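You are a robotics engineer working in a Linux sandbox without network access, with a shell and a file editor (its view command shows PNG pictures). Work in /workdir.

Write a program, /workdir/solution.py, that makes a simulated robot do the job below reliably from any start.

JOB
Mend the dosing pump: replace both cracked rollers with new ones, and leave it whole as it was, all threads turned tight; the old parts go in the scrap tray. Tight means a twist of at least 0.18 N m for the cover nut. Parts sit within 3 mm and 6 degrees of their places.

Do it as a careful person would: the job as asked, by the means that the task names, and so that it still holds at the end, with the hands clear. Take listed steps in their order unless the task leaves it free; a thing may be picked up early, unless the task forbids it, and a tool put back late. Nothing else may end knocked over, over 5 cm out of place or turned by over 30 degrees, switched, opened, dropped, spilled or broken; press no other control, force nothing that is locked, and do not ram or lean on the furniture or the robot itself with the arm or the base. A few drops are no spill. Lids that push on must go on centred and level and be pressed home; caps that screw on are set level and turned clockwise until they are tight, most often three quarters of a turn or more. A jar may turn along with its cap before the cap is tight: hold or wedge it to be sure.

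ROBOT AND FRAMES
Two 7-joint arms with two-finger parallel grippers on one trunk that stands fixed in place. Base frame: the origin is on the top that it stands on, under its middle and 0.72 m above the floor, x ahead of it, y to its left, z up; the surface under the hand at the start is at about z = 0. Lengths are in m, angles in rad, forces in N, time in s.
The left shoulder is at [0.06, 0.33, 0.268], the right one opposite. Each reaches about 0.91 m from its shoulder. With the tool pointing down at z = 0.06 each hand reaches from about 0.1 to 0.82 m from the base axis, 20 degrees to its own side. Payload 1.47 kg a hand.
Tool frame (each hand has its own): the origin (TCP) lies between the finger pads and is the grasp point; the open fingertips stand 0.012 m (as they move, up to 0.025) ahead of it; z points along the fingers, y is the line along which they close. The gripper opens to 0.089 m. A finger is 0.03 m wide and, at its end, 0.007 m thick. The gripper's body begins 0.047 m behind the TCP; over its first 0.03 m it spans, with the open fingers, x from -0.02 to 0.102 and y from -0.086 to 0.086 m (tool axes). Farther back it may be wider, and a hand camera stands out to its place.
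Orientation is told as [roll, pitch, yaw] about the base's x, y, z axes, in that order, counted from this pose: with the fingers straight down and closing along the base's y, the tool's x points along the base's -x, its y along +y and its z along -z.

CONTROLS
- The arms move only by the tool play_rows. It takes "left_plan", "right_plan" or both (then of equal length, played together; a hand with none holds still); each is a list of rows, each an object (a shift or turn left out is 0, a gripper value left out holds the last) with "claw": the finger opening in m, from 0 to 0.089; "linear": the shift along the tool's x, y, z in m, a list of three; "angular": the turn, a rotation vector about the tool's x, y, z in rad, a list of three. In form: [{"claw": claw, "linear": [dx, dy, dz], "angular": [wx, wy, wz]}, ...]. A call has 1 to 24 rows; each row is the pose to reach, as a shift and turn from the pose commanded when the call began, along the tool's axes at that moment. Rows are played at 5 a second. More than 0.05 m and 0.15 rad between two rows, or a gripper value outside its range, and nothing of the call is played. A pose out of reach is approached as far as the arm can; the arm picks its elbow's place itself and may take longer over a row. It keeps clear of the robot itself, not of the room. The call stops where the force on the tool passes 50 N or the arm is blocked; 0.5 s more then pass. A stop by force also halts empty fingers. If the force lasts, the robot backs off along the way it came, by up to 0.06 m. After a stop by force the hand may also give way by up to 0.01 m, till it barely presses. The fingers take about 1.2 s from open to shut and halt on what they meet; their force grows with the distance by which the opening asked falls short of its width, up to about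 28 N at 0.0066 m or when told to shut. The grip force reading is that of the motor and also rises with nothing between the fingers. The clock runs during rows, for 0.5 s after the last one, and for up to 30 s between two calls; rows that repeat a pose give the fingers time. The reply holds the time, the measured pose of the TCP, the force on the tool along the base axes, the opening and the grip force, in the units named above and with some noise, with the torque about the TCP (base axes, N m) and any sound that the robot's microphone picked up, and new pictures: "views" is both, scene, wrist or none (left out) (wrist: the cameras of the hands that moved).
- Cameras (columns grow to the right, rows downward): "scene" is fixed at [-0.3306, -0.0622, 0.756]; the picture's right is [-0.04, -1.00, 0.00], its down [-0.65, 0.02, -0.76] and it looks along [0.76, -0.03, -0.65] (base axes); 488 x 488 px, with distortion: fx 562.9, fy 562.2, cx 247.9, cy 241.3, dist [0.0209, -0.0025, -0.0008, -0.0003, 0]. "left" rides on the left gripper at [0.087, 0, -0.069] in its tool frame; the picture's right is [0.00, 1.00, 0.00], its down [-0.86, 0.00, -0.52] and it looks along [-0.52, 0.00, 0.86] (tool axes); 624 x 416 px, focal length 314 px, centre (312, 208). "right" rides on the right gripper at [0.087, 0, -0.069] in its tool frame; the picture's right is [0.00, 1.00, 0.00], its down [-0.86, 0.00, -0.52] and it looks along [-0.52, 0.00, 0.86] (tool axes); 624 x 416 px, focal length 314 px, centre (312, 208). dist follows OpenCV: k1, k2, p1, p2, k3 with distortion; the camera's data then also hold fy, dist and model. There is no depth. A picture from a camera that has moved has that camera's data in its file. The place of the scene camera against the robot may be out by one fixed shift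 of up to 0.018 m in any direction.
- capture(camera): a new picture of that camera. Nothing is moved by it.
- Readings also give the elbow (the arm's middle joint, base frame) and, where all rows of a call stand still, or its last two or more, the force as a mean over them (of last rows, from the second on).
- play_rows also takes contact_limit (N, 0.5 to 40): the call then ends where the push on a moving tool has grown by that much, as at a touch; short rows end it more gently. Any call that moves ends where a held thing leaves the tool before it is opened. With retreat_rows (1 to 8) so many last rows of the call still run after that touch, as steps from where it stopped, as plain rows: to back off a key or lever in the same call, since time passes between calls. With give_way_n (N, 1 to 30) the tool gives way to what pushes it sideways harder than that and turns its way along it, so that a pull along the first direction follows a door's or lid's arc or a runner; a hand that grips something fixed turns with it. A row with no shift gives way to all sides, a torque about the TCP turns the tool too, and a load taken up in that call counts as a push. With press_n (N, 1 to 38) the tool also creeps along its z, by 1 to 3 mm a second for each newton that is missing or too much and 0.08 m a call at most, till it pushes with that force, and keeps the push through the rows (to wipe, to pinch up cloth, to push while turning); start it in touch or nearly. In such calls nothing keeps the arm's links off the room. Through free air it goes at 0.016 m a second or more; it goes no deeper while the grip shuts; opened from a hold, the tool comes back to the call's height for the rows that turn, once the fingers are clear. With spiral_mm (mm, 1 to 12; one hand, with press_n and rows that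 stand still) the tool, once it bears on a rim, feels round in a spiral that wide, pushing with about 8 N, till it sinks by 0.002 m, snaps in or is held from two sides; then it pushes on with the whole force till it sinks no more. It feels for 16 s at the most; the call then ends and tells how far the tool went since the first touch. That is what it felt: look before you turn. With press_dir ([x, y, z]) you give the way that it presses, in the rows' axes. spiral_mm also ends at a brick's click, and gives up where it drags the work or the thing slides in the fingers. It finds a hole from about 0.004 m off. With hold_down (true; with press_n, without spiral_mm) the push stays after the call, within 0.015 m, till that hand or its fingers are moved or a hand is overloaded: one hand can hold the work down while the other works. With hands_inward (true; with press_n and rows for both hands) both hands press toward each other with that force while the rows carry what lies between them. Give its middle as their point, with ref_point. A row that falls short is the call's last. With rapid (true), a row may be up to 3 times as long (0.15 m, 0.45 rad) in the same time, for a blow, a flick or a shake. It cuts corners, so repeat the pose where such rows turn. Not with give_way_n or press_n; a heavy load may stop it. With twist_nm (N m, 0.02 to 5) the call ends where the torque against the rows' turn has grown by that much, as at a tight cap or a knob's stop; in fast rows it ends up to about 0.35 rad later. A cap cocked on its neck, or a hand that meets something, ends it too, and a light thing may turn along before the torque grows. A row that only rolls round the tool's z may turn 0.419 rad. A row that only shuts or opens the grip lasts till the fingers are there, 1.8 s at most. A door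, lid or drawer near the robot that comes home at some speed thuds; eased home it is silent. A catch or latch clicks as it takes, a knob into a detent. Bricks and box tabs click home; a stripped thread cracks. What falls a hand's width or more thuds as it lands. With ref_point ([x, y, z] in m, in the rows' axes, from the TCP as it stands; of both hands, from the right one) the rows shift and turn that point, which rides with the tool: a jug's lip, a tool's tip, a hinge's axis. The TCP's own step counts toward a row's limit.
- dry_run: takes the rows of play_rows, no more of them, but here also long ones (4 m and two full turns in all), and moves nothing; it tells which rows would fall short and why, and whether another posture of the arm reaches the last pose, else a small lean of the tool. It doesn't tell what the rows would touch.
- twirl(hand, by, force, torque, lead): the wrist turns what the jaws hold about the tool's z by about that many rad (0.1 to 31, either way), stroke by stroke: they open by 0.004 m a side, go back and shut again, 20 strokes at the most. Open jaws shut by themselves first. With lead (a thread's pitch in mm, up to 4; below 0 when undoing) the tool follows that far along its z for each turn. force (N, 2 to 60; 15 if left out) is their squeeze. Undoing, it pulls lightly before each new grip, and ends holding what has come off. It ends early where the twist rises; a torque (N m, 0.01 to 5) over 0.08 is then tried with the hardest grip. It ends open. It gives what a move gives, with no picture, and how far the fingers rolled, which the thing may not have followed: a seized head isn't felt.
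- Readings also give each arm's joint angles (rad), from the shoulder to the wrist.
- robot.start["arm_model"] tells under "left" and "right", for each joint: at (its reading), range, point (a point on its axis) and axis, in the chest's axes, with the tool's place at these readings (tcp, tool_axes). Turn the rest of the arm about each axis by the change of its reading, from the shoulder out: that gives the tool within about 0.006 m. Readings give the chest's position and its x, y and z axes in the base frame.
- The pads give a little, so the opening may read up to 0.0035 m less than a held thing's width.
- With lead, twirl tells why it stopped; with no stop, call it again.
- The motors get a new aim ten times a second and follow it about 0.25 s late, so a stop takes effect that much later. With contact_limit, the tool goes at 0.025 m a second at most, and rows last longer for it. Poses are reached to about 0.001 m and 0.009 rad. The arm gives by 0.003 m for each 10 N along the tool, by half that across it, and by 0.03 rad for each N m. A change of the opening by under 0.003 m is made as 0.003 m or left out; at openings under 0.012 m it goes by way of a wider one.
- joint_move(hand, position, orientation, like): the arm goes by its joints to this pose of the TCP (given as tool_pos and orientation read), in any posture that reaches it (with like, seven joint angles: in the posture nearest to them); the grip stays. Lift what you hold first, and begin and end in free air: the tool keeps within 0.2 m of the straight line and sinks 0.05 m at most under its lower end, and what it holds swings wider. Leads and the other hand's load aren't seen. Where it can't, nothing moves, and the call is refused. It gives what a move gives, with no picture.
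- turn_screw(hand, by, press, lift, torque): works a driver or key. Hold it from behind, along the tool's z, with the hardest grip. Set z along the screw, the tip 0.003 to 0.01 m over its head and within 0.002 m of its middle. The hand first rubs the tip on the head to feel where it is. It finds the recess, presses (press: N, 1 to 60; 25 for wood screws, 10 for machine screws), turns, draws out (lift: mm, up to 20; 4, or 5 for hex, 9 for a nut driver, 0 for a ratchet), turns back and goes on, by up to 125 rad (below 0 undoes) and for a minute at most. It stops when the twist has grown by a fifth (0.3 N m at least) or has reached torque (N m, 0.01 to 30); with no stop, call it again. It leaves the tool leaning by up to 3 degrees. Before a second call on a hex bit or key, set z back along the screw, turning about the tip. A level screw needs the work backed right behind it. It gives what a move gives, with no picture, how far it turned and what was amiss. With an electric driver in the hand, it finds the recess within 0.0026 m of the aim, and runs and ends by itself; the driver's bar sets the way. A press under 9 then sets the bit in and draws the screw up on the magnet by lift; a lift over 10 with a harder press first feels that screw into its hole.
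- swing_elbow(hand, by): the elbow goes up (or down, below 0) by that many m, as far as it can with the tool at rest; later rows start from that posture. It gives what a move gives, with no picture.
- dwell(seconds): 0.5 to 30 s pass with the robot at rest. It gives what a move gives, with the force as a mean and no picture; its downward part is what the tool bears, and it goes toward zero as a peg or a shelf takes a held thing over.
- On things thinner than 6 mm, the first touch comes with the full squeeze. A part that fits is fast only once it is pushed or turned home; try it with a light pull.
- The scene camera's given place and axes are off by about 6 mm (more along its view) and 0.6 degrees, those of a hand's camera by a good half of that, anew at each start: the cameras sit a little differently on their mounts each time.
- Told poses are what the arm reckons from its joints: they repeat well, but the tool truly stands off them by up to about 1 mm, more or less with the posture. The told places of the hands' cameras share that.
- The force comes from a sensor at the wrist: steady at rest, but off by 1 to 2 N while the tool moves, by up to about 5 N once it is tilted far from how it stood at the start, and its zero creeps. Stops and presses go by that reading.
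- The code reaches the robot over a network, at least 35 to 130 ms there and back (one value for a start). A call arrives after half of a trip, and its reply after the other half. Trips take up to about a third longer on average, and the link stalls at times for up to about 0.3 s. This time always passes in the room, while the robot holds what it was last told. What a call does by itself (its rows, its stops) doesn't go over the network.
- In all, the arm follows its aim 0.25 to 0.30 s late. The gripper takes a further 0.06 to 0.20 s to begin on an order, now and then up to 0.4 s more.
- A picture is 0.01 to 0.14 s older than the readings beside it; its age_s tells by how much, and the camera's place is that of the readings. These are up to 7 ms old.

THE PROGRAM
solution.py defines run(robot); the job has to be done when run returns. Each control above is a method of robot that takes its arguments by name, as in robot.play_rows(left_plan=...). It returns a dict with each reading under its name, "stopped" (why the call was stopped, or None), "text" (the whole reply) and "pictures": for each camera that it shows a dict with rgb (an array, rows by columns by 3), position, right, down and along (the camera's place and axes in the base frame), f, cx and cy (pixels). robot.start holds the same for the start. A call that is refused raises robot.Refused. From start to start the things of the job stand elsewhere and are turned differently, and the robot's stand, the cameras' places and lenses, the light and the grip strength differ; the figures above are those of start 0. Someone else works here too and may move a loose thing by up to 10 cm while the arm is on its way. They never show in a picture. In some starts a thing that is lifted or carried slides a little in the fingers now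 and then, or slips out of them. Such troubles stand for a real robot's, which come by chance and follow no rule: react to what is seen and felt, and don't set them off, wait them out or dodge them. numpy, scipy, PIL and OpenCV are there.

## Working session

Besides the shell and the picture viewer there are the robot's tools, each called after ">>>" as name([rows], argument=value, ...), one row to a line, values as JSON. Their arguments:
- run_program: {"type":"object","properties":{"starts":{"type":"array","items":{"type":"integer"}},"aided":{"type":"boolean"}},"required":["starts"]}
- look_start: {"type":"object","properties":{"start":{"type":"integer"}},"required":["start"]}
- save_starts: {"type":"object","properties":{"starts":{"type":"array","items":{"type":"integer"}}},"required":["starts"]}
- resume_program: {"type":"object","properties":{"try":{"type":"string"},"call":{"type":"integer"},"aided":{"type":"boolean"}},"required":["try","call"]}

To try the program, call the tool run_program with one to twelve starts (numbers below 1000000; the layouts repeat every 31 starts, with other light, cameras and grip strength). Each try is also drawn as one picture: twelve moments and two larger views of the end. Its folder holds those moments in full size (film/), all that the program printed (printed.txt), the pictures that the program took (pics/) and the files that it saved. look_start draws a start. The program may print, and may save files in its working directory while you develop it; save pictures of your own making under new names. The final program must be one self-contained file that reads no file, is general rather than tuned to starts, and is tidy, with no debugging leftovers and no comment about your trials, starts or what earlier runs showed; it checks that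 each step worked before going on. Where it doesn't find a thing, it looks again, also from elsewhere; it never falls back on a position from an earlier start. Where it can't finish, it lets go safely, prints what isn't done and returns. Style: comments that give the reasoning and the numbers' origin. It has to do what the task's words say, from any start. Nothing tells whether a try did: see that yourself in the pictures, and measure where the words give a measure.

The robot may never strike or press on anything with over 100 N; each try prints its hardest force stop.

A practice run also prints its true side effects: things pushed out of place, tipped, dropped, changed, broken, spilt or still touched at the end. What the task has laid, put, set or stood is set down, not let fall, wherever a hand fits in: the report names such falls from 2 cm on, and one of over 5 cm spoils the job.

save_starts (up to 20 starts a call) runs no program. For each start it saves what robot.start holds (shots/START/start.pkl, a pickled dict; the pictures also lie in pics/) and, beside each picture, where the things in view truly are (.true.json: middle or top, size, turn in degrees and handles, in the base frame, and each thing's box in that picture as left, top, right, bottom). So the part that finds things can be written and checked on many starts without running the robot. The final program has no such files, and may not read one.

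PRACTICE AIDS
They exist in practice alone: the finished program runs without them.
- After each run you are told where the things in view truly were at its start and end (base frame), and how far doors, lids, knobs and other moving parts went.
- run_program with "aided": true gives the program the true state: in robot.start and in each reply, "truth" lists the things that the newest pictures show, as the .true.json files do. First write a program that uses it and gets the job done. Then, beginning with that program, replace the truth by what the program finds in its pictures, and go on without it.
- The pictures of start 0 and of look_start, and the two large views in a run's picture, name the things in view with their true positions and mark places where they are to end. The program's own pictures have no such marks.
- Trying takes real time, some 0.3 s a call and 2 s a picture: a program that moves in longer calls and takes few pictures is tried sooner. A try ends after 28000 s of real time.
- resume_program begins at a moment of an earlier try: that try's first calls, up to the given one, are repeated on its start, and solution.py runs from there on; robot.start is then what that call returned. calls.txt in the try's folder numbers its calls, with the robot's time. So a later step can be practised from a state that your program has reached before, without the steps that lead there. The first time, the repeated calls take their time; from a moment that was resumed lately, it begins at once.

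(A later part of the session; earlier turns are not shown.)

```bash
cd /workdir; ls; wc -l dev/*.py; cat build.sh; cat lg.sh; cat ed.py
```

```text
build.sh
cand.npy
dev
dev_016
dev_017
dev_023
dev_027
dev_028
dev_031
dev_042
dev_045
dev_049
dev_050
dset.py
e_1.py
e_2.py
e_3.py
ed.py
geo.py
lay.py
lg.sh
mont.py
o1.txt
o2.txt
o_0.txt
o_1.txt
o_2.txt
o_3.txt
o_4.txt
o_5.txt
p1.py
p2.py
p3.py
p4.py
p46.py
p5.py
pics
pm.py
pv.py
runs
shots
show.py
solution.py
start0
t1.py
t2.py
t20.py
t21.py
t22.py
t23.py
t24.out
t24.py
t25.py
t26.py
t27.py
t28.py
t29.py
t3.py
t30.py
t31.py
t32.py
t33.py
t34.py
t35.py
t36.py
t37.py
t38.py
t39.py
t4.py
t40.py
t41.py
t42.py
t43.py
t44.py
t45.py
t46.py
t5.py
t6.py
t_cal.py
t_col.py
t_find.py
t_hand.py
t_lib.py
t_pump.py
tab.py
v
   120 dev/astray.py
   208 dev/bench.py
    38 dev/data.py
   138 dev/debug.py
     2 dev/drop.py
     2 dev/drop2.py
     4 dev/drop3.py
     7 dev/drop4.py
    16 dev/e1.py
    23 dev/e10.py
    22 dev/e11.py
    12 dev/e12.py
    16 dev/e13.py
    11 dev/e14.py
     8 dev/e15.py
     7 dev/e16.py
    27 dev/e2.py
    46 dev/e3.py
    31 dev/e4.py
    19 dev/e5.py
    21 dev/e6.py
    13 dev/e7.py
    23 dev/e8.py
    27 dev/e9.py
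  1144 dev/flow.py
    25 dev/guard.py
    15 dev/head.py
    58 dev/lib0.py
     1 dev/lim.py
   278 dev/motion.py
   122 dev/parts.py
   210 dev/vision.py
  2694 total
#!/bin/bash
# build.sh [clean] [extra.py]
cd /workdir
if [ "$1" = clean ]; then cat dev/{head,motion,vision,parts,astray,bench,flow}.py > solution.py
else cat dev/{head,motion,vision,parts,astray,bench,flow}.py $1 dev/debug.py > solution.py; fi
python3 -c "exec(open('solution.py').read())" && wc -l solution.py
#!/bin/bash
grep -v "pic {" runs/$1/log.txt | awk '/ dry /{n++; if(n>2) next} !/ dry /{n=0} 1' | cut -c1-200
def sub(path, old, new, count=1):
    s=open(path).read()
    assert s.count(old)>=1, (path, old[:60])
    if count==1: assert s.count(old)==1, (path, old[:60], s.count(old))
    open(path,'w').write(s.replace(old,new))
def between(path, a, b, new):
    s=open(path).read(); i=s.index(a); j=s.index(b,i) if b else len(s)
    open(path,'w').write(s[:i]+new+s[j:])
```

```bash
cd /workdir; cat dev/head.py dev/motion.py
```

```text
"""Mends the dosing pump: strips it, scraps the two cracked rollers, fits new ones and builds it up again.

One hand does the work and the other keeps out of its way. Places come from the working hand's camera,
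whose mount is measured on the pump itself; sizes are those of the pump's parts and of the gripper.
Lengths are in m and in the base frame unless said otherwise.
"""
import re
from contextlib import suppress
from itertools import islice, product
from typing import NamedTuple

import cv2
import numpy as np
from scipy.optimize import least_squares
from scipy.spatial.transform import Rotation as Rot


# ---------------------------------------------------------------- the arms

WRIST_END = 2.8  # the last joint goes to 3.05 rad either way


class Failure(Exception):
    """A step that did not work and that its caller may try again or give up."""


class NoWay(Failure):
    """The arm cannot get to any of the poses asked."""


def wrap(a):
    return (a + np.pi) % (2 * np.pi) - np.pi


def unit(angle):
    return np.array([np.cos(angle), np.sin(angle)])


def at(xy, z):
    return np.array([xy[0], xy[1], z], float)


UPRIGHT = np.diag([-1.0, 1.0, -1.0])  # the tool's axes at zero roll, pitch and yaw


class Pose(NamedTuple):
    """A place of the TCP with an orientation as the robot tells it."""

    place: np.ndarray
    yaw: float
    pitch: float = 0.0
    roll: float = 0.0

    @classmethod
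    def of(cls, place, axes):
        m = axes @ UPRIGHT
        return cls(place, np.arctan2(m[1, 0], m[0, 0]), np.arcsin(np.clip(-m[2, 0], -1, 1)), np.arctan2(m[2, 1], m[2, 2]))

    @property
    def axes(self):
        """The tool's axes, as columns."""
        return Rot.from_euler("xyz", [self.roll, self.pitch, self.yaw]).as_matrix() @ UPRIGHT

    def moved_to(self, place):
        return self._replace(place=place)

    def at_height(self, z):
        return self.moved_to(at(self.place, z))

    def backed(self, distance):
        return self.moved_to(self.place - distance * self.axes[:, 2])


class Arm:
    """One arm, moved by absolute poses."""

    def __init__(self, robot, side):
        self.robot, self.side = robot, side
        self.sign = 1 if side == "left" else -1
        self.shoulder = np.array(robot.start["arm_model"][side]["point"][0][:2], float)
        self.reply = robot.start
        self.gains, self.mount = None, np.zeros(6)  # of its camera: white balance and the error of its told pose
        self.heard = ""
        self.unreached = []  # poses that it has fallen short of, whatever a dry run had said
        self.forget_aim()

    def read(self, name):
        return np.array(self.reply[self.side + "_" + name], float)

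    @property
    def pose(self):
        return Pose(self.read("tool_pos"), *self.read("orientation")[::-1])

    @property
    def aimed(self):
        """The commanded pose, from which rows count."""
        return Pose.of(self.aim, self.aim_axes)

    @property
    def width(self):
        return float(self.read("grip_width"))

    @property
    def joints(self):
        return self.read("joint angles")

    @property
    def wrist(self):
        """The last joint's angle, mirrored for the right arm; it grows with the yaw."""
        return self.sign * float(self.joints[6])

    @property
    def flipped(self):
        """Whether the shoulder or the wrist is half round from its usual posture, which no rows undo."""
        joints = self.joints
        return abs(joints[2]) > 2 or (abs(joints[4]) > 1.6 and joints[5] < 0)

    def forget_aim(self):
        """No reply tells the commanded pose; after a stop it is the measured one."""
        self.aim, self.aim_axes, self.samples = self.pose.place, self.pose.axes, 1

    def bearing(self, p):
        return np.arctan2(p[1] - self.shoulder[1], p[0] - self.shoulder[0])

    def wrist_for(self, pose):
        """The last joint's angle (mirrored for the right arm) in this pose, with the elbow up."""
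        return wrap(pose.yaw - self.bearing(pose.place) - np.pi)

    def with_wrist(self, place, wrist):
        """The upright pose at a place that has the last joint at this angle."""
        return Pose(place, wrap(self.bearing(place) + np.pi + wrist))

    def within_reach(self, pose, spare=0.0):
        """The pose, drawn toward the shoulder if the arm would have to be stretched for it.

        By the arm's model, upper arm and forearm span 0.65 m from a height of 0.268 m,
        and the wrist lies 0.25 m behind the TCP and 0.076 m to the shoulder's side of it.
        """
        wrist = pose.backed(0.25).place
        most = 0.076 + np.sqrt(max(0.635 ** 2 - (wrist[2] - 0.268) ** 2, 0))
        excess = max(np.linalg.norm(wrist[:2] - self.shoulder) - most + spare, 0)
        return pose.moved_to(pose.place - at(unit(self.bearing(pose.place)) * excess, 0))

    def bend_for(self, pose):
        """The sixth joint's angle in this pose, with the elbow up; where it passes zero, the wrist may flip.

        By the arm's model the upper arm is 0.298 m long and the forearm 0.351 m, 0.222 rad off its own axis.
        """
        wrist, fingers = pose.backed(0.25).place, pose.axes[:, 2]
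        lean = np.arctan2(fingers[:2] @ unit(self.bearing(wrist)), -fingers[2])
        out = np.linalg.norm(wrist[:2] - self.shoulder) - 0.076 * np.cos(lean)
        up = wrist[2] - 0.076 * np.sin(lean) - 0.268
        span = np.hypot(out, up)
        forearm = np.arccos(np.clip((0.351 ** 2 + span ** 2 - 0.298 ** 2) / (2 * 0.351 * span), -1, 1))
        return np.pi / 2 - 0.222 - forearm + np.arctan2(up, out) - lean

    def mend_posture(self, drift=0.7):
        """Over many moves the elbow drifts sideways and down; up, it is clear of the room and the wrist keeps its range."""
        with suppress(self.robot.Refused):  # the posture then stays, and each move is tried dry before it is made
            # The elbow is stretched at 0.4 rad, and beyond that it bends the wrong way. Flipping back needs free air.
            if self.joints[3] < 0.45 or (self.flipped and (self.aim[2] > 0.28 or not drift)):
                self.repose(self.within_reach(Pose(at(self.aim, 0.43), 0.0), 0.03).place)
            elif abs(self.joints[2]) > drift and self.joints[5] > 0.2:  # a swing would flip a wrist that is straight
                self.reply = self.robot.swing_elbow(hand=self.side, by=0.15)
                self.forget_aim()

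    def repose(self, place, flipped=False):
        """Goes to a place by the joints, elbow up and wrist in mid-range.

        With the first and third joints half round (flipped), the hand is the same but the shoulder bulges the other way.
        """
        bearing = float(self.bearing(place))
        first = -self.sign * bearing
        like = [min(first + np.pi, 3.0), 0.3, -3.0] if flipped else [first, 0.0, 0.0]
        self.reply = self.robot.joint_move(hand=self.side, position=place.tolist(), like=like + [1.7, 0.0, 1.7, 0.0],
                                           orientation=[0.0, 0.0, wrap(bearing + np.pi)])
        self.forget_aim()

    def rows_to(self, poses):
        """Rows for these poses; turns of more than half a round stay continuous."""
        rows, before = [], np.zeros(3)
        for pose in poses:
            turn = Rot.from_matrix(self.aim_axes.T @ pose.axes).as_rotvec()
            size = np.linalg.norm(turn)
            if size > 1e-6:
                turn = min((turn * (1 + k * 2 * np.pi / size) for k in (0, -1, 1)),
                           key=lambda t: np.linalg.norm(t - before))
            before = turn
            rows.append({"linear": (self.aim_axes.T @ (pose.place - self.aim)).tolist(), "angular": turn.tolist()})
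        return rows

    def path(self, stops, step, turn_step):
        """Poses along straight lines through the stops. The hand turns the way round that the last joint allows."""
        here, angles = self.aim, np.array(self.aimed[1:])
        wrist = self.wrist + wrap(self.wrist_for(self.aimed) - self.wrist)
        poses = []
        for stop in stops:
            change = self.wrist_for(stop) - wrist
            if abs(wrap(change)) < 0.3:  # near the joint's end a small turn must not become a whole round
                change = wrap(change)
            yaw = angles[0] + change + wrap(self.bearing(stop.place) - self.bearing(here))
            shift, turn = stop.place - here, np.array([yaw, stop.pitch, stop.roll]) - angles
            angle = np.hypot(abs(turn[0]) + abs(turn[2]), turn[1])  # at a large pitch, yaw and roll add up
            count = int(max(1, np.ceil(np.linalg.norm(shift) / step), np.ceil(angle / turn_step)))
            poses += [Pose(here + shift * k / count, *(angles + turn * k / count)) for k in range(1, count + 1)]
            here, angles, wrist = stop.place, angles + turn, wrist + change
        return poses

    def short_rows(self, rows):
        """The numbers (from 1) of the rows that the arm could not follow; nothing moves."""
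        try:
            text = self.robot.dry_run(**{self.side + "_plan": rows})["text"]
        except self.robot.Refused:
            return [1]
        listed = re.search(r"fall short: rows? ([^(]*)", text)
        return [int(n) for n in re.findall(r"\d+", listed.group(1))] if listed else []

    def trial(self, stops):
        """Whether the arm could follow these stops from where it is, and whether it would get to the last."""
        for step in (0.05, 0.1, 0.2, 0.5):  # as finely as the 24 rows of a call allow
            poses = self.path(stops, step, 5 * step)
            if len(poses) <= 24:
                break
        short = self.short_rows(self.rows_to(poses))
        return not short, len(poses) not in short

    def setbacks(self, pose):
        """How often the arm has fallen short over or under this pose; with the same turn of the hand it counts twice."""
        return sum(1 + (abs(wrap(pose.yaw - other.yaw)) < 0.3) for other in self.unreached
                   if np.linalg.norm((pose.place - other.place)[:2]) < 0.012)

    def send(self, rows, **options):
        self.reply = self.robot.play_rows(**{self.side + "_plan": rows}, **options)
        self.heard += " ".join(re.findall(r"heard:.*", self.reply["text"]))
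        return self.reply["stopped"]

    def play(self, poses, **options):
        """One call. Returns why it stopped, or None."""
        self.send(self.rows_to(poses), **options)
        short = "out of reach" in self.reply["text"]
        if self.reply["stopped"] or short or "press_n" in options:
            self.forget_aim()
        else:
            # Each pose is missed by a new 0.4 mm or so: the mean miss is the error of our own aim.
            self.aim, self.aim_axes = poses[-1].place, poses[-1].axes
            self.samples = min(self.samples + 1, 5)
            self.aim = self.aim + (self.pose.place - self.aim) / self.samples
            miss = Rot.from_matrix(self.pose.axes @ self.aim_axes.T).as_rotvec()
            self.aim_axes = Rot.from_rotvec(miss / self.samples).as_matrix() @ self.aim_axes
        if short:
            self.unreached.append(poses[-1])
            raise NoWay("the %s arm cannot get to %s" % (self.side, np.round(poses[-1].place, 3)))
        return self.reply["stopped"]

    def follow(self, stops, step=0.035, **options):
        poses = self.path(stops, step, 0.14)
        for k in range(0, len(poses), 24):
            stopped = self.play(poses[k:k + 24], **options)
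            if stopped:
                return stopped
        return None

    def grip(self, width):
        """Sets the opening with the hand at rest."""
        self.send([{"claw": float(np.clip(width, 0, 0.089))}])
        return self.width

    def press(self, force, rows, **options):
        """Pushes along the fingers with that force for so many rows."""
        self.send([{}] * rows, press_n=force, **options)
        self.forget_aim()

    @staticmethod
    def roll_rows(angle, lead, step):
        angles = np.linspace(0, angle, max(1, int(np.ceil(abs(angle) / step))) + 1)[1:].tolist()
        return [{"angular": [0, 0, a], "linear": [0, 0, lead * a / (2 * np.pi)]} for a in angles]

    def roll(self, angle, lead=0.0, **options):
        """Turns clockwise about the fingers' axis and follows a thread of that lead. Returns the angle made."""
        rows, wrist = self.roll_rows(angle, lead, 0.41), self.wrist
        if self.send(rows, **options) or "out of reach" in self.reply["text"]:
            self.forget_aim()
            return wrist - self.wrist
        self.aim = self.aim + self.aim_axes @ rows[-1]["linear"]
        self.aim_axes = self.aim_axes @ Rot.from_rotvec(rows[-1]["angular"]).as_matrix()
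        return angle

    def free_roll(self, way):
        """How far the hand could roll from here, clockwise for way 1, before the wrist ends or the robot is in the way."""
        angle = way * max(WRIST_END + way * self.wrist, 0.01)
        rows = self.roll_rows(angle, 0.0, 0.25)
        short = self.short_rows(rows)
        return angle * max(min(short) - 2, 0) / len(rows) if short else angle
```

```bash
cd /workdir; cat dev/bench.py; sed -n 1,330p dev/flow.py
```

```text
# ---------------------------------------------------------------- the pump

class Pump:
    """The pump's frame: its origin lies between the studs, u runs along them and v toward the closed end."""

    STUD, ROTOR, PIN = 0.062, 0.010, 0.0205  # the studs' u, the rotor's v, the roller pins' u
    WALL = 0.39  # its bench stands against a wall, this far behind it
    # The fixed pieces as (u, v, half length, half width, top), mirrored in u: housing, feet, hose tails, tube block,
    # the tube with its wall in four pieces, rotor shaft, pins and studs.
    PIECES = [(0, 0, 0.077, 0.074, 0.051), (0, 0, 0.100, 0.012, 0.012), (0.053, -0.083, 0.005, 0.010, 0.032),
              (0, -0.046, 0.040, 0.007, 0.075), (0.037, -0.012, 0.008, 0.040, 0.070), (0.030, 0.033, 0.008, 0.009, 0.070),
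              (0.019, 0.043, 0.008, 0.008, 0.070), (0, 0.047, 0.014, 0.008, 0.070), (0, ROTOR, 0.004, 0.004, 0.096),
              (PIN, ROTOR, 0.003, 0.003, 0.086), (STUD, 0, 0.006, 0.006, 0.121)]

    def __init__(self, place, yaw):
        self.place, self.yaw = np.array(place[:2], float), float(yaw)

    def point(self, u, v, z):
        return at(self.place + u * unit(self.yaw) + v * unit(self.yaw + np.pi / 2), z)

    def local(self, p):
        return (np.asarray(p)[..., :2] - self.place) @ turned(self.yaw)[:2, :2]

    def from_wall(self, points):
        return self.WALL - self.local(points)[..., 1]

    def owns(self, place):
        """Whether a place lies on the pump's own stretch of the bench; on either side of it lie other jobs' things."""
        u, v = self.local(place)
        return -0.75 < u < 0.25 and abs(v) < self.WALL

    def marks(self):
        """What shows best on the closed pump, as (kind, top, heading): the two nuts and the cover's handle."""
        return [(NUT, self.point(-self.STUD, 0, 0.127), 0.0), (NUT, self.point(self.STUD, 0, 0.127), 0.0),
                (COVER, self.point(0, 0, 0.125), self.yaw + np.pi / 2)]

    def facing(self, views):
        """Above 0 if the frame is the right way round: the black wall bends at +v, the white tube block lies at -v."""
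        wall = [(0.044 * np.cos(a), self.ROTOR + 0.044 * np.sin(a), 0.0615) for a in np.linspace(0.6, np.pi - 0.6, 15)]
        tube_block = [(u, -0.0455, 0.075) for u in np.linspace(-0.034, 0.034, 15)]
        score = 0.0
        for view in views:
            light = np.log(view.light + 10)
            for points, sign in ((wall, -1), (tube_block, 1)):
                sides = [np.array([self.point(u, way * v, z) for u, v, z in points]) for way in (1, -1)]
                if all(view.inside(view.project(side)).all() for side in sides):
                    # Glare on the cover only brightens, so the darker part of the line tells.
                    here, opposite = (np.percentile(view.at_points(light, side), 30) for side in sides)
                    score += sign * (here - opposite)
        return score


def fit_pump(views, pump, mount, mount_play, reaches):
    """Fits the pump's frame, and the camera's mount within `mount_play` times its usual error, to the marks' outlines.

    Seen from opposite sides, an error of the mount shifts the pump in opposite ways; so the two can be told apart.
    Returns the pump, the mount and the least share of a mark's outline that was found.
    """
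    x = np.concatenate([pump.place, [pump.yaw], mount, [0.0, 0.0]])
    spread = mount_play * np.array([0.003] * 3 + [0.006] * 3)
    for reach in reaches:
        edges = []
        for view in views:
            view.set_mount(x[3:9])
            edges.append([outline_edges(view, kind.shape, top, turned(yaw), kind.colour, reach)
                          for kind, top, yaw in Pump(x, x[2]).marks()])

        def by_mark(x):
            for view in views:
                view.set_mount(x[3:9])
            return [np.concatenate([edge_misses(view, found[k], top, turned(yaw)) for view, found in zip(views, edges)])
                    + x[9 + (kind is COVER)] for k, (kind, top, yaw) in enumerate(Pump(x, x[2]).marks())]

        x = least_squares(lambda x: np.concatenate(by_mark(x) + [2 * (x[3:9] - mount) / spread, x[9:]]), x, loss="soft_l1",
                          f_scale=reach / 6, x_scale=[1e-3, 1e-3, 1e-2, *spread / 3, 1, 1]).x
    share = min((np.abs(misses) < 1.5).sum() for misses in by_mark(x)) / (OUTLINE_POINTS * len(views))
    return Pump(x, x[2]), x[3:9], share


def spot_pump(view):
    """The closed pump, roughly and perhaps the wrong way round: a blue handle with a black nut on either side."""
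    for pixels in view.blobs(view.mask("blue"), 60)[:3]:
        flat = view.on_plane(pixels, 0.117)[:, :2]
        spreads, ways = np.linalg.eigh(np.cov(flat.T))
        if not 0.04 < np.sqrt(12 * spreads[1]) < 0.08:  # the length of a strip with that spread
            continue
        light = blurred(view.rgb[..., 2], 3)
        guesses = [Pump(flat.mean(0), np.arctan2(ways[1, 0], ways[0, 0]) + d) for d in np.linspace(-0.4, 0.4, 17)]
        guess = min(guesses, key=lambda p: view.at_points(light, [p.point(u, 0, 0.12) for u in (-p.STUD, p.STUD)]).sum())
        pump, _, share = fit_pump([view], guess, np.zeros(6), 0.3, (7, 4, 3))
        if share > 0.45:
            return pump
    return None


# ---------------------------------------------------------------- what is in the way

# The hand in the tool frame, as the other hand's camera shows it. A finger's y counts from its pad. Knuckles and
# camera are drawn out backward, to take in the room that they sweep on the last 45 mm of the way to a grip.
FINGER = skin([(TIP, -0.015, 0.015, 0, 0.008), (0.008, -0.015, 0.015, 0, 0.012), (-0.008, -0.016, 0.016, 0, 0.018),
               (-0.025, -0.017, 0.017, 0, 0.026), (-0.041, -0.013, 0.013, 0, 0.052), (-0.09, -0.012, 0.012, 0, 0.052)])
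PALM = np.vstack([piece.reshape(-1, 3) for piece in (
    skin([(-0.047, -0.024, 0.024, -0.052, 0.052), (-0.06, -0.027, 0.027, -0.057, 0.057),
          (-0.16, -0.04, 0.04, -0.05, 0.05), (-0.22, -0.05, 0.05, -0.05, 0.05)], 9, 0.6),
    skin([(-0.064, 0.088, 0.101, -0.016, 0.016), (-0.08, 0.068, 0.111, -0.016, 0.016),
          (-0.13, 0.036, 0.112, -0.016, 0.016)], 5),
    skin([(-0.081, -0.059, -0.03, -0.019, 0.019), (-0.16, -0.059, -0.03, -0.019, 0.019)], 4))])


def fingers(opening):
    return [(FINGER + [0, opening / 2, 0]) * [1, side, 1] for side in (-1, 1)]


def finger_bodies(opening):
    """What the hand's camera sees of the fingers, as convex pieces in the tool frame."""
    return [rings[k:k + 2].reshape(-1, 3) for rings in fingers(opening) for k in range(len(rings) - 1)
            if rings[k, 0, 2] > -0.05]


def hand_points(opening):
    return np.vstack([finger.reshape(-1, 3) for finger in fingers(opening)] + [PALM])


class Solid:
    """An upright block with rounded corners that reaches from the bench up to `top`."""

    def __init__(self, top, yaw, half, rounding=0.0):
        self.top, self.yaw, self.half, self.rounding = np.array(top, float), yaw, np.array(half[:2], float), rounding

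    @property
    def height(self):
        return self.top[2]

    def beside(self, points):
        """Level distance of points from its sides; below 0 inside."""
        out = np.abs((points[..., :2] - self.top[:2]) @ turned(self.yaw)[:2, :2]) - self.half + self.rounding
        return np.linalg.norm(np.maximum(out, 0), axis=-1) + np.minimum(out.max(-1), 0) - self.rounding

    def distance(self, points):
        beside, above = self.beside(points), points[..., 2] - self.top[2]
        return np.hypot(np.maximum(beside, 0), np.maximum(above, 0)) + np.minimum(np.maximum(beside, above), 0)

    def corners(self):
        return self.top + block(*self.half, self.top[2], 0) @ turned(self.yaw).T


class Foot(Solid):
    """The foot of an arm. The robot keeps the hand 70 mm from its axis round a height of 52 mm, and 62 mm farther up."""

    RADIUS, FLANGE = 0.063, 0.012

    def __init__(self, place):
        super().__init__(at(place, 0.6), 0, (self.RADIUS,) * 2, self.RADIUS)
        self.flange = Solid(at(place, self.FLANGE), 0, self.half, self.RADIUS)

    def distance(self, points):
        z = points[..., 2]
        return np.hypot(self.beside(points) + self.RADIUS, np.maximum(0.052 - z, 0)) - np.interp(z, (0.07, 0.09), (0.070, 0.062))


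class BenchMap:
    """The bench round the robot in 5 mm cells: where it was seen bare, and where something unknown stands."""

    CELL, LOW, HIGH = 0.005, np.array([-0.2, -0.7]), np.array([0.9, 0.8])
    height = 0.28  # that of the highest thing on it

    def __init__(self, views, solids, pump):
        xs, ys = (np.arange(low, high, self.CELL) for low, high in zip(self.LOW, self.HIGH))
        self.cells = np.dstack(np.meshgrid(xs, ys, [0.0]))
        seen, mat, grey, top = np.zeros((4,) + self.cells.shape[:2], bool)
        for view in views:
            pixel = view.project(self.cells)
            sight = view.open & ~view.covered([solid.corners() for solid in solids], 5)
            valid = view.inside(pixel, 5) & (view.sample(sight, pixel) > 0.9)
            valid &= np.linalg.norm(self.cells - view.place, axis=2) < 0.7
            seen |= valid
            for cells, pixels in zip((mat, grey, top), view.bare_bench()):
                cells |= valid & (view.sample(pixels, pixel) > 0.9)
        # Thin lines, as the mat's edge, and specks are no obstacle.
        coarse = lambda mask, how: cv2.morphologyEx(mask.astype(np.uint8), how, disc(4)) > 0
        free, clutter = coarse(mat | top, cv2.MORPH_CLOSE), coarse(seen & ~mat & ~grey, cv2.MORPH_OPEN)
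        self.floor, self.room, self.in_clutter = MAT * coarse(mat, cv2.MORPH_CLOSE), self.depth(free), self.depth(clutter)
        self.even_room = np.maximum(self.depth(mat & ~top), self.depth(top & ~mat))
        # Behind the pump stands the leaflet, whose blank margin looks like bench: there only the surely bare counts as free.
        doubtful = (pump.local(self.cells)[..., 1] > 0.1) & ~free
        doubtful &= np.min([solid.beside(self.cells) for solid in solids], axis=0) > 0.03
        unknown = clutter | coarse(doubtful, cv2.MORPH_OPEN)
        self.in_unknown = self.depth(unknown) - self.depth(~unknown)

    def depth(self, mask):
        return cv2.distanceTransform(mask.astype(np.uint8), cv2.DIST_L2, 5) * self.CELL

    def least_under(self, image, foot):
        """For each cell, the image's least value under a solid that stands there."""
        count = int(np.hypot(*foot.half) / self.CELL) + 1
        steps = np.arange(-count, count + 1) * self.CELL
        return cv2.erode(image.astype(np.float32), (foot.beside(np.dstack(np.meshgrid(steps, steps))) < 0).astype(np.uint8))

    def look_up(self, image, points):
        index = np.round((np.asarray(points)[..., :2] - self.LOW) / self.CELL).astype(int)
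        return image[np.clip(index[..., 1], 0, image.shape[0] - 1), np.clip(index[..., 0], 0, image.shape[1] - 1)]

    def distance(self, points):
        """Distance from unknown things, taken to rise twice as steeply as they go in (a propped card: 1.4)."""
        slope = (points[..., 2] - 0.02 - 2 * self.look_up(self.in_unknown, points)) / np.sqrt(5)
        return np.maximum(slope, points[..., 2] - self.height)


# ---------------------------------------------------------------- the hand among the things

HOVER = 0.045  # from this far short of a grip the camera sees the part clear of the fingers
LEAD = 0.001  # the pitch of the studs' thread
THREAD = 0.006  # how far a nut screws down from where it first sits on its stud
HUB = np.array([0.27, 0.0, 0.3])  # in front of the trunk either hand has room to turn


def heading(axes):
    return np.arctan2(axes[1, 0], axes[0, 0])


class Part:
    """A thing of the job. `seat` is its place in the pump.

    `where` is "pump", "bench" (standing on it), "astray" (known to lie anyhow else), "lost", "hand" or "tray".
    """

    def __init__(self, name, kind, top, yaw, where, seat=None, rise=0.0):
        self.name, self.kind, self.top, self.yaw, self.where = name, kind, np.array(top, float), yaw, where
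        self.seat, self.seat_yaw = seat, yaw
        self.rise = rise  # how far it must rise from its seat to be 8 mm clear of its pin, shaft or stud
        # Of the last grip: the opening, its top's place and its axes in the tool frame, the hand's lean (pitch, roll)
        # that has it most nearly upright, its heading less the hand's at that lean, whether the grip suits the pump,
        # and whether the part lay overturned before.
        self.width, self.offset, self.held_axes = kind.width, np.zeros(3), UPRIGHT
        self.lean, self.turn, self.true_grip, self.overturned = (0.0, 0.0), 0.0, False, False
        self.floor = None  # the height that it stands on, known while it is where the hand put it
        self.spot = None  # the room kept for it on the bench
        self.lie, self.in_vain = None, []  # how a search last found it, and where the fingers then did not
        self.defeats = 0  # how often a hand has found no room for a grip on it since it was last held
        self.missed = False  # whether a look from over the grip has failed to show it since it was last moved

    def stand(self, top, yaw):
        if not self.kind.round:  # its ends look alike; it has turned the lesser way
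            self.yaw += wrap(2 * (yaw - self.yaw)) / 2
        self.top, self.where = top, "bench"

    @property
    def place(self):
        return self.lie.middle if self.where == "astray" else self.top

    def lose(self):
        """Neither camera nor fingers have found it where it was thought to be."""
        if self.where == "astray":
            self.in_vain.append(self.lie.middle)
        self.where, self.missed = "lost", True

    def note_grip(self, pose, width):
        kind, axes = self.kind, turned(self.yaw)
        if self.where == "astray":  # of two like ends the top is the one that the hand can better turn upward
            lies = (self.lie, self.lie.upside_down())[:len(kind.ways_up)]
            lie = min(lies, key=lambda lie: best_lean(pose.axes.T @ lie.axes[:, 2])[1])
            self.top, axes = lie.points(np.zeros(3), kind), lie.axes
        self.width, self.offset, self.held_axes = width, pose.axes.T @ (self.top - pose.place), pose.axes.T @ axes
        self.offset[1] = self.held_axes[1, 2] * kind.height / 2  # the jaws centre it
        self.lean = (0.0, 0.0) if kind is OLD_ROLLER else best_lean(self.held_axes[:, 2])[0]  # scrap need not stand
        self.turn = heading(Pose(None, 0.0, *self.lean).axes @ self.held_axes)
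        self.true_grip = self.where != "astray" and np.hypot(*self.lean) < 0.1
        self.where, self.in_vain, self.defeats, self.overturned = "hand", [], 0, axes[2, 2] < np.cos(0.5)

    def held_points(self):
        return self.offset + self.kind.skin @ self.held_axes.T

    def solids(self):
        kind = self.kind
        if self.where in ("hand", "lost"):
            return []
        if self.where == "astray":
            points = self.lie.points(kind.skin, kind)
< truncated lines 281-291 >
...alm touches the bench before the fingers do.
LEANS = [(pitch / 20, roll / 20) for pitch in range(-13, 21) for roll in range(-10, 11)]
UP_AT_LEAN = np.array([Pose(None, 0.0, *lean).axes[2] for lean in LEANS])


def best_lean(up):
    """The lean that has this direction of the tool frame most nearly upward, and the angle that is left."""
    best = np.argmax(UP_AT_LEAN @ up)
    return LEANS[best], np.arccos(min(UP_AT_LEAN[best] @ up, 1))


def grip_pose(kind, top, yaw, pitch=0.0, shift=0.0):
    """The pose that grips a standing part `shift` off the fingers' middle; None if under 5 mm of it is held.

    The fingertips go to their usual depth, or less deep if a leaning finger's corner would touch the bench.
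    """
    depth = min(TIP - kind.hold, kind.tall - 0.015 * abs(np.sin(pitch)) - 0.0015)
    if depth - shift * np.tan(pitch) < 0.005:
        return None
    return Pose(top + at(shift * unit(yaw), -depth), yaw, pitch).backed(TIP)


def any_grips(kind, lie):
    """Grips on a part that lies anyhow, as (width, [(pose, cost), ...]). The cheapest let a lean of the hand stand it up."""
    floor = lie.floor(kind)
    turns = [(spin, 0) for spin in range(0, 360, 15 if kind.round else 90)]
    # The cover's plate lets the fingers come from straight above only, and 13 mm down its handle.
    turns, tips = (turns, [0]) if kind.base else (turns + [(0, 90), (0, -90)], range(0, 360, 10))
    depths, grips = (0.008, 0.005, 0.002, -0.002)[bool(kind.base):], {}
    for (spin, sideways), tip in product(turns, tips):
        tool = Rot.from_euler("yxz", [tip, sideways, spin], degrees=True).as_matrix() @ UPRIGHT  # in the part's frame
        lean = Pose.of(None, lie.axes @ tool)
        width = round(np.ptp(kind.shape @ tool[:, 1]), 3)
        if not (-0.65 <= lean.pitch <= 1.0 and abs(lean.roll) <= 0.5 and width < 0.065):
            continue
        release, left = min((best_lean(way * tool[2]) for way in kind.ways_up), key=lambda found: found[1])
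        up, hand = Pose(None, 0.0, *release).axes[2], hand_points(width + 0.018)
        body = (kind.skin + [0, 0, kind.height / 2]) @ tool
        for shift, depth in product((0, -0.007, 0.007), depths):
            middle = np.array([shift, 0, TIP - depth])  # the part's, in the tool frame
            pose, bite = lean.moved_to(lie.middle - lean.axes @ middle), depth + abs(tool[2, 2]) * kind.height / 2
            if bite > 0.004 and (pose.place[2] + hand @ lean.axes[2]).min() > floor + 0.0012:
                # Let go up to 0.25 rad off the upright, or a few mm high, it still comes to stand.
                fall = max(((middle + body) @ up).min() - (hand @ up).min(), 0)
                cost = 0.06 * max(left - 0.25, 0) + 0.5 * fall + 0.3 * (abs(shift) + abs(width - kind.width))
                grips.setdefault(width, []).append((pose, cost - 2 * min(bite, 0.01)))
    return sorted(grips.items(), key=lambda item: min(cost for _, cost in item[1]))


class Hand:
    """The working hand with its camera, and what it knows of the things round it."""

    def __init__(self, robot):
        self.robot, self.arm, self.other = robot, Arm(robot, "left"), Arm(robot, "right")
        self.pump = self.map = self.held = None
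        self.way_back = []  # the stops of the last long way's last leg, backward
        self.parts, self.felt = [], []  # the latter: solids for what the hand has met unforeseen
        self.feet = [Foot(self.arm.shoulder), Foot(self.other.shoulder)]
        self.trunk = self.feet + [Solid((0, 0, 0.6), 0, (0.05, 0.05), 0.05)]  # the latter is the mast between them

    def look(self):
        arm, pose = self.arm, self.arm.pose
        picture = self.robot.capture(camera=arm.side)["pictures"][arm.side]
        if arm.gains is None:
            arm.gains = white_balance(picture)
        return View(picture, arm.gains, arm.mount, [pose.place + body @ pose.axes.T for body in finger_bodies(arm.width)])

    def solids(self, skip=None):
        pump = self.pump
        pieces = Pump.PIECES if pump else []
        fixed = [Solid(pump.point(side, v, top), pump.yaw, half) for u, v, *half, top in pieces for side in {u, -u}]
        fixed += [foot.flange for foot in self.feet]
        return fixed + self.felt + [solid for part in self.parts if part is not skip for solid in part.solids()]

    def outside(self, opening):
        """Points on the hand and on its load, in the tool frame."""
        return np.vstack([hand_points(opening)] + ([self.held.held_points()] if self.held else []))

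    def room(self, poses, outside, skip=None):
        """For each pose: how far, up to 4 cm, these points of the tool stay from known things, unknown things and the trunk."""
        points = np.array([pose.place + outside @ pose.axes.T for pose in poses])
        lowest = points[..., 2].min(0)
        return [np.min([thing.distance(points[:, lowest < thing.height + 0.04]).min(1, initial=0.04) for thing in things]
                       + [np.full(len(poses), 0.04)], axis=0)
                for things in (self.solids(skip), [self.map] if self.map else [], self.trunk)]

    def ease(self, poses):
        """For each pose: whether the arm may get there (a dry run has the last word), and how easily."""
        arm = self.arm
        wrists = np.abs([arm.wrist_for(pose) for pose in poses])
        stretch = np.array([np.linalg.norm(arm.within_reach(pose).place - pose.place) for pose in poses])
        # The robot keeps the flange 0.12 m from the other shoulder's axis; nearer than 0.2 m to its own, it lays the elbow down.
        flanges, rears = (np.array([[np.linalg.norm(pose.backed(back).place[:2] - shoulder) for pose in poses]
                                    for shoulder in (arm.shoulder, self.other.shoulder)]) for back in (0.12, 0.3))
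        own, foreign = flanges
        trapped = np.maximum(np.minimum(flanges, 0.26) - rears, 0).sum(0)  # a wrist that leans under a shoulder cannot rise
        # Wrist and camera stand out 0.11 m from the fingers' line.
        wall = self.pump.from_wall(np.array([[pose.place, pose.backed(0.25).place] for pose in poses])).min(1)
        leans, bends = np.array([(np.hypot(pose.pitch, pose.roll), arm.bend_for(pose)) for pose in poses]).T
        return ((wall > 0.11) & (stretch < 0.012) & (own > 0.16) & (foreign > 0.1),
                0.4 * np.minimum(own, 0.23) + 1.5 * np.minimum(own, 0.205) + 0.4 * np.minimum(foreign, 0.14)
                - stretch - 0.02 * leans - 0.04 * np.maximum(0.1 - bends, 0) - 0.3 * trapped
                - 0.0005 * wrists - 0.03 * np.maximum(wrists - 2.4, 0))

    def map_slack(self, part):
        """The map errs on the safe side by 2 cm, and by more where a part is seen to lie in what it takes for a thing."""
        return 0.02 - (min(self.map.distance(at(part.place, 0)), 0) if part and part is not self.held else 0)

    def ranked(self, choices, opening, part=None, least=0.0015):
        """Of (pose, cost) pairs at a part the poses that touch nothing: first the roomy, upright and easy to reach."""
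        choices = [(pose, cost) for pose, cost in choices if pose]
        if not choices:
            return []
        poses, costs = zip(*choices)
        (known, unknown, trunk), (possible, score) = self.room(poses, self.outside(opening), part), self.ease(poses)
        score += (np.minimum(known, 0.015) + 0.5 * np.minimum(unknown, 0.035) + 0.3 * np.minimum(trunk, 0.02)
                  + np.minimum(trunk, 0.003))
        possible &= (known > least) & (unknown > -self.map_slack(part)) & (trunk > -0.008)
        return [poses[k] for k in np.argsort(np.array(costs) - score) if possible[k]]

    def margins(self, part, poses, width, opening):
        """For grips on a part that lies anyhow: the least of the room round the hand, the play and the pads' overlap."""
        kind, lie, hand = part.kind, part.lie, hand_points(opening)
        spine = lie.middle + np.linspace(-1, 1, 13)[:, None] * (lie.axes @ kind.spine)
        local = np.array([(spine - pose.place) @ pose.axes for pose in poses])
        overlap = np.minimum(TIP - local[..., 2], 0.015 - np.abs(local[..., 0])).max(1)
        play = (opening - width) / 2 - np.abs(local[..., 1].mean(1))
        over_floor = np.array([pose.place[2] + (hand @ pose.axes[2]).min() for pose in poses]) - lie.floor(kind)
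        known, unknown, trunk = self.room(poses, hand, part)
        least = np.min([overlap, play, known, unknown + self.map_slack(part), over_floor + 0.001, trunk], axis=0)
        return np.where(self.ease(poses)[0], least, -1)

    def tight_grips(self, part, poses, width, opening, least):
        """Grips with at least that margin, the roomiest first, made from these by small changes that gain room."""
        lie, dice = part.lie, np.random.default_rng(0)

        def changed(pose, size):
            spin, tip, *shift = size * dice.normal(0, [0.2 * part.kind.round, 0.2, 0.005, 0.003, 0.005])
            turn = (Rot.from_rotvec(spin * lie.axes[:, 2]) * Rot.from_rotvec(tip * pose.axes[:, 1])).as_matrix()
            return Pose.of(lie.middle + turn @ (pose.place - lie.middle + pose.axes @ shift), turn @ pose.axes)

        poses = [changed(poses[k], 0.5) for k in dice.integers(len(poses), size=800)]
        margins = self.margins(part, poses, width, opening)
        for size, kept in zip(np.geomspace(0.8, 0.1, 18), np.geomspace(100, 15, 18).astype(int)):
            broods = [[poses[k]] + [changed(poses[k], size) for _ in range(300 // kept)] for k in np.argsort(-margins)[:kept]]
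            margins = self.margins(part, sum(broods, []), width, opening).reshape(kept, -1)
            poses, margins = [brood[k] for brood, k in zip(broods, margins.argmax(1))], margins.max(1)
        return [poses[k] for k in np.argsort(-margins) if margins[k] > least]

    def level_leg(self, start, end, least, outside):
        """The stops of a level way between two poses, at the lowest height from `least` up that leaves 2 cm of room."""
        arm = self.arm
        for height in least + np.arange(0, 0.4, 0.015):
            first, last = (arm.within_reach(pose.at_height(height)) for pose in (start, end))
            poses = arm.path([first, last], 0.015, 0.15)[len(arm.path([first], 0.015, 0.15)) - 1:]
            if np.min(self.room(poses, outside)[:2]) > 0.02:
                return [first, first, last, last]  # the arm lags and would cut a corner, so each is given twice
        return None

    def routes(self, goal):
        """Ways to a pose as lists of stops: up, across and down."""
        arm, here = self.arm, self.arm.aimed
        outside = self.outside(arm.width)[::3]
        wrists = (np.clip(arm.wrist, -WRIST_END, WRIST_END), arm.wrist_for(goal))
        # A way round leads farther from the trunk, where the hand has room to turn; out of a corner it leads back as it came.
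        middle = (here.place + goal.place) / 2
        detours = [[], [arm.with_wrist(middle + [0.07, 0, 0], np.mean(wrists))], [here.moved_to(HUB), goal.moved_to(HUB)]]
        detours += [self.way_back[-1:]] if self.way_back else []
        detours += [[arm.with_wrist(place, wrist) for wrist in wrists] for place in (HUB, middle + [0.14, 0, 0])]
        for detour in detours:
            if self.pump and any(self.pump.from_wall(pose.place) < 0.15 for pose in detour):
                continue
            ends, least = [here] + detour + [goal], [here.place[2]] + [0.06] * len(detour) + [goal.place[2]]
            legs = [self.level_leg(ends[k], ends[k + 1], max(least[k:k + 2]), outside) for k in range(len(ends) - 1)]
            if all(legs):
                yield sum(legs, []) + [goal]

    def ways(self, poses, back):
        """(pose, stops) for the ways to `back` short of these poses that pass a dry run."""
        poses = sorted(poses, key=self.arm.setbacks)
        sample = poses[:15] + poses[15::1 + len(poses) // 40]  # the best are much alike
        # A pose that the first way does not end at is most likely out of reach; only the best get a second chance.
        for chosen, patient, trials in ((sample, False, 80), (poses[:3], True, 18)):
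            for pose in chosen:
                for stops in self.routes(pose.backed(back)) if trials > 0 else []:
                    trials -= 1
                    all_the_way, gets_there = self.arm.trial(stops + [pose])
                    if all_the_way:
                        yield pose, stops
                    if all_the_way or not (gets_there or patient):
                        break

    def find_way(self, poses, back):
        for pose, stops in self.ways(poses, back):
            with suppress(NoWay):  # if the dry run has passed by a hair, the next pose gets its ways from here
                if self.go(stops):
                    raise Failure("the %s arm was stopped on its way" % self.arm.side)
                if np.linalg.norm(stops[-4].place - stops[-3].place) > 0.05:
                    self.way_back = stops[:-5:-1]
                return pose
        raise NoWay("the %s arm has no way there" % self.arm.side)

    def approach(self, poses, back, opening=None):
        """Goes to `back` short of the first of these poses that the arm can get to, and returns that pose."""
        arm = self.arm
        if not poses:
            raise NoWay("there is no room for the %s hand" % arm.side)
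        if opening and abs(opening - arm.width) > 0.002:  # a dry run reckons with the opening as it is
            arm.grip(opening)
        arm.mend_posture()
        if arm.flipped or abs(arm.joints[2]) > 1.2:  # it has had no room to right itself; the elbow would sweep the bench
            with suppress(NoWay):
                self.go_to_hub()
        try:
            return self.find_way(poses, back)
        except NoWay:
            if abs(arm.joints[2]) < 0.4 and self.can_rise():
                raise
        self.go_to_hub()
        return self.find_way(poses, back)

    def can_rise(self):
        here = self.arm.aimed
        return self.arm.trial([self.arm.within_reach(here.at_height(max(here.place[2], HUB[2])))])[0]

    def go_to_hub(self):
        """Takes the hand into the open, where the elbow has room to rise. From under a shoulder it backs out as it came."""
        arm = self.arm
        hubs = [arm.with_wrist(HUB, wrist) for wrist in (0, 1.5, -1.5)]
        if not self.can_rise():
            with suppress(NoWay):
                self.back_off(0.1, contact_limit=15)
        try:
            self.find_way(hubs + [arm.aimed.at_height(HUB[2])], 0)
        except NoWay:
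            self.go(self.way_back, contact_limit=15)
            self.find_way(hubs, 0)
        finally:
            arm.mend_posture(0)

    def withdraw(self):
        """Takes the hand up, clear of the work."""
        arm = self.arm
        self.approach([arm.within_reach(arm.aimed.at_height(max(arm.aim[2], HUB[2]))), arm.with_wrist(HUB, 0)], 0)

    def go(self, stops, **options):
        stopped = self.arm.follow(stops, **options)
        self.check_load()
```

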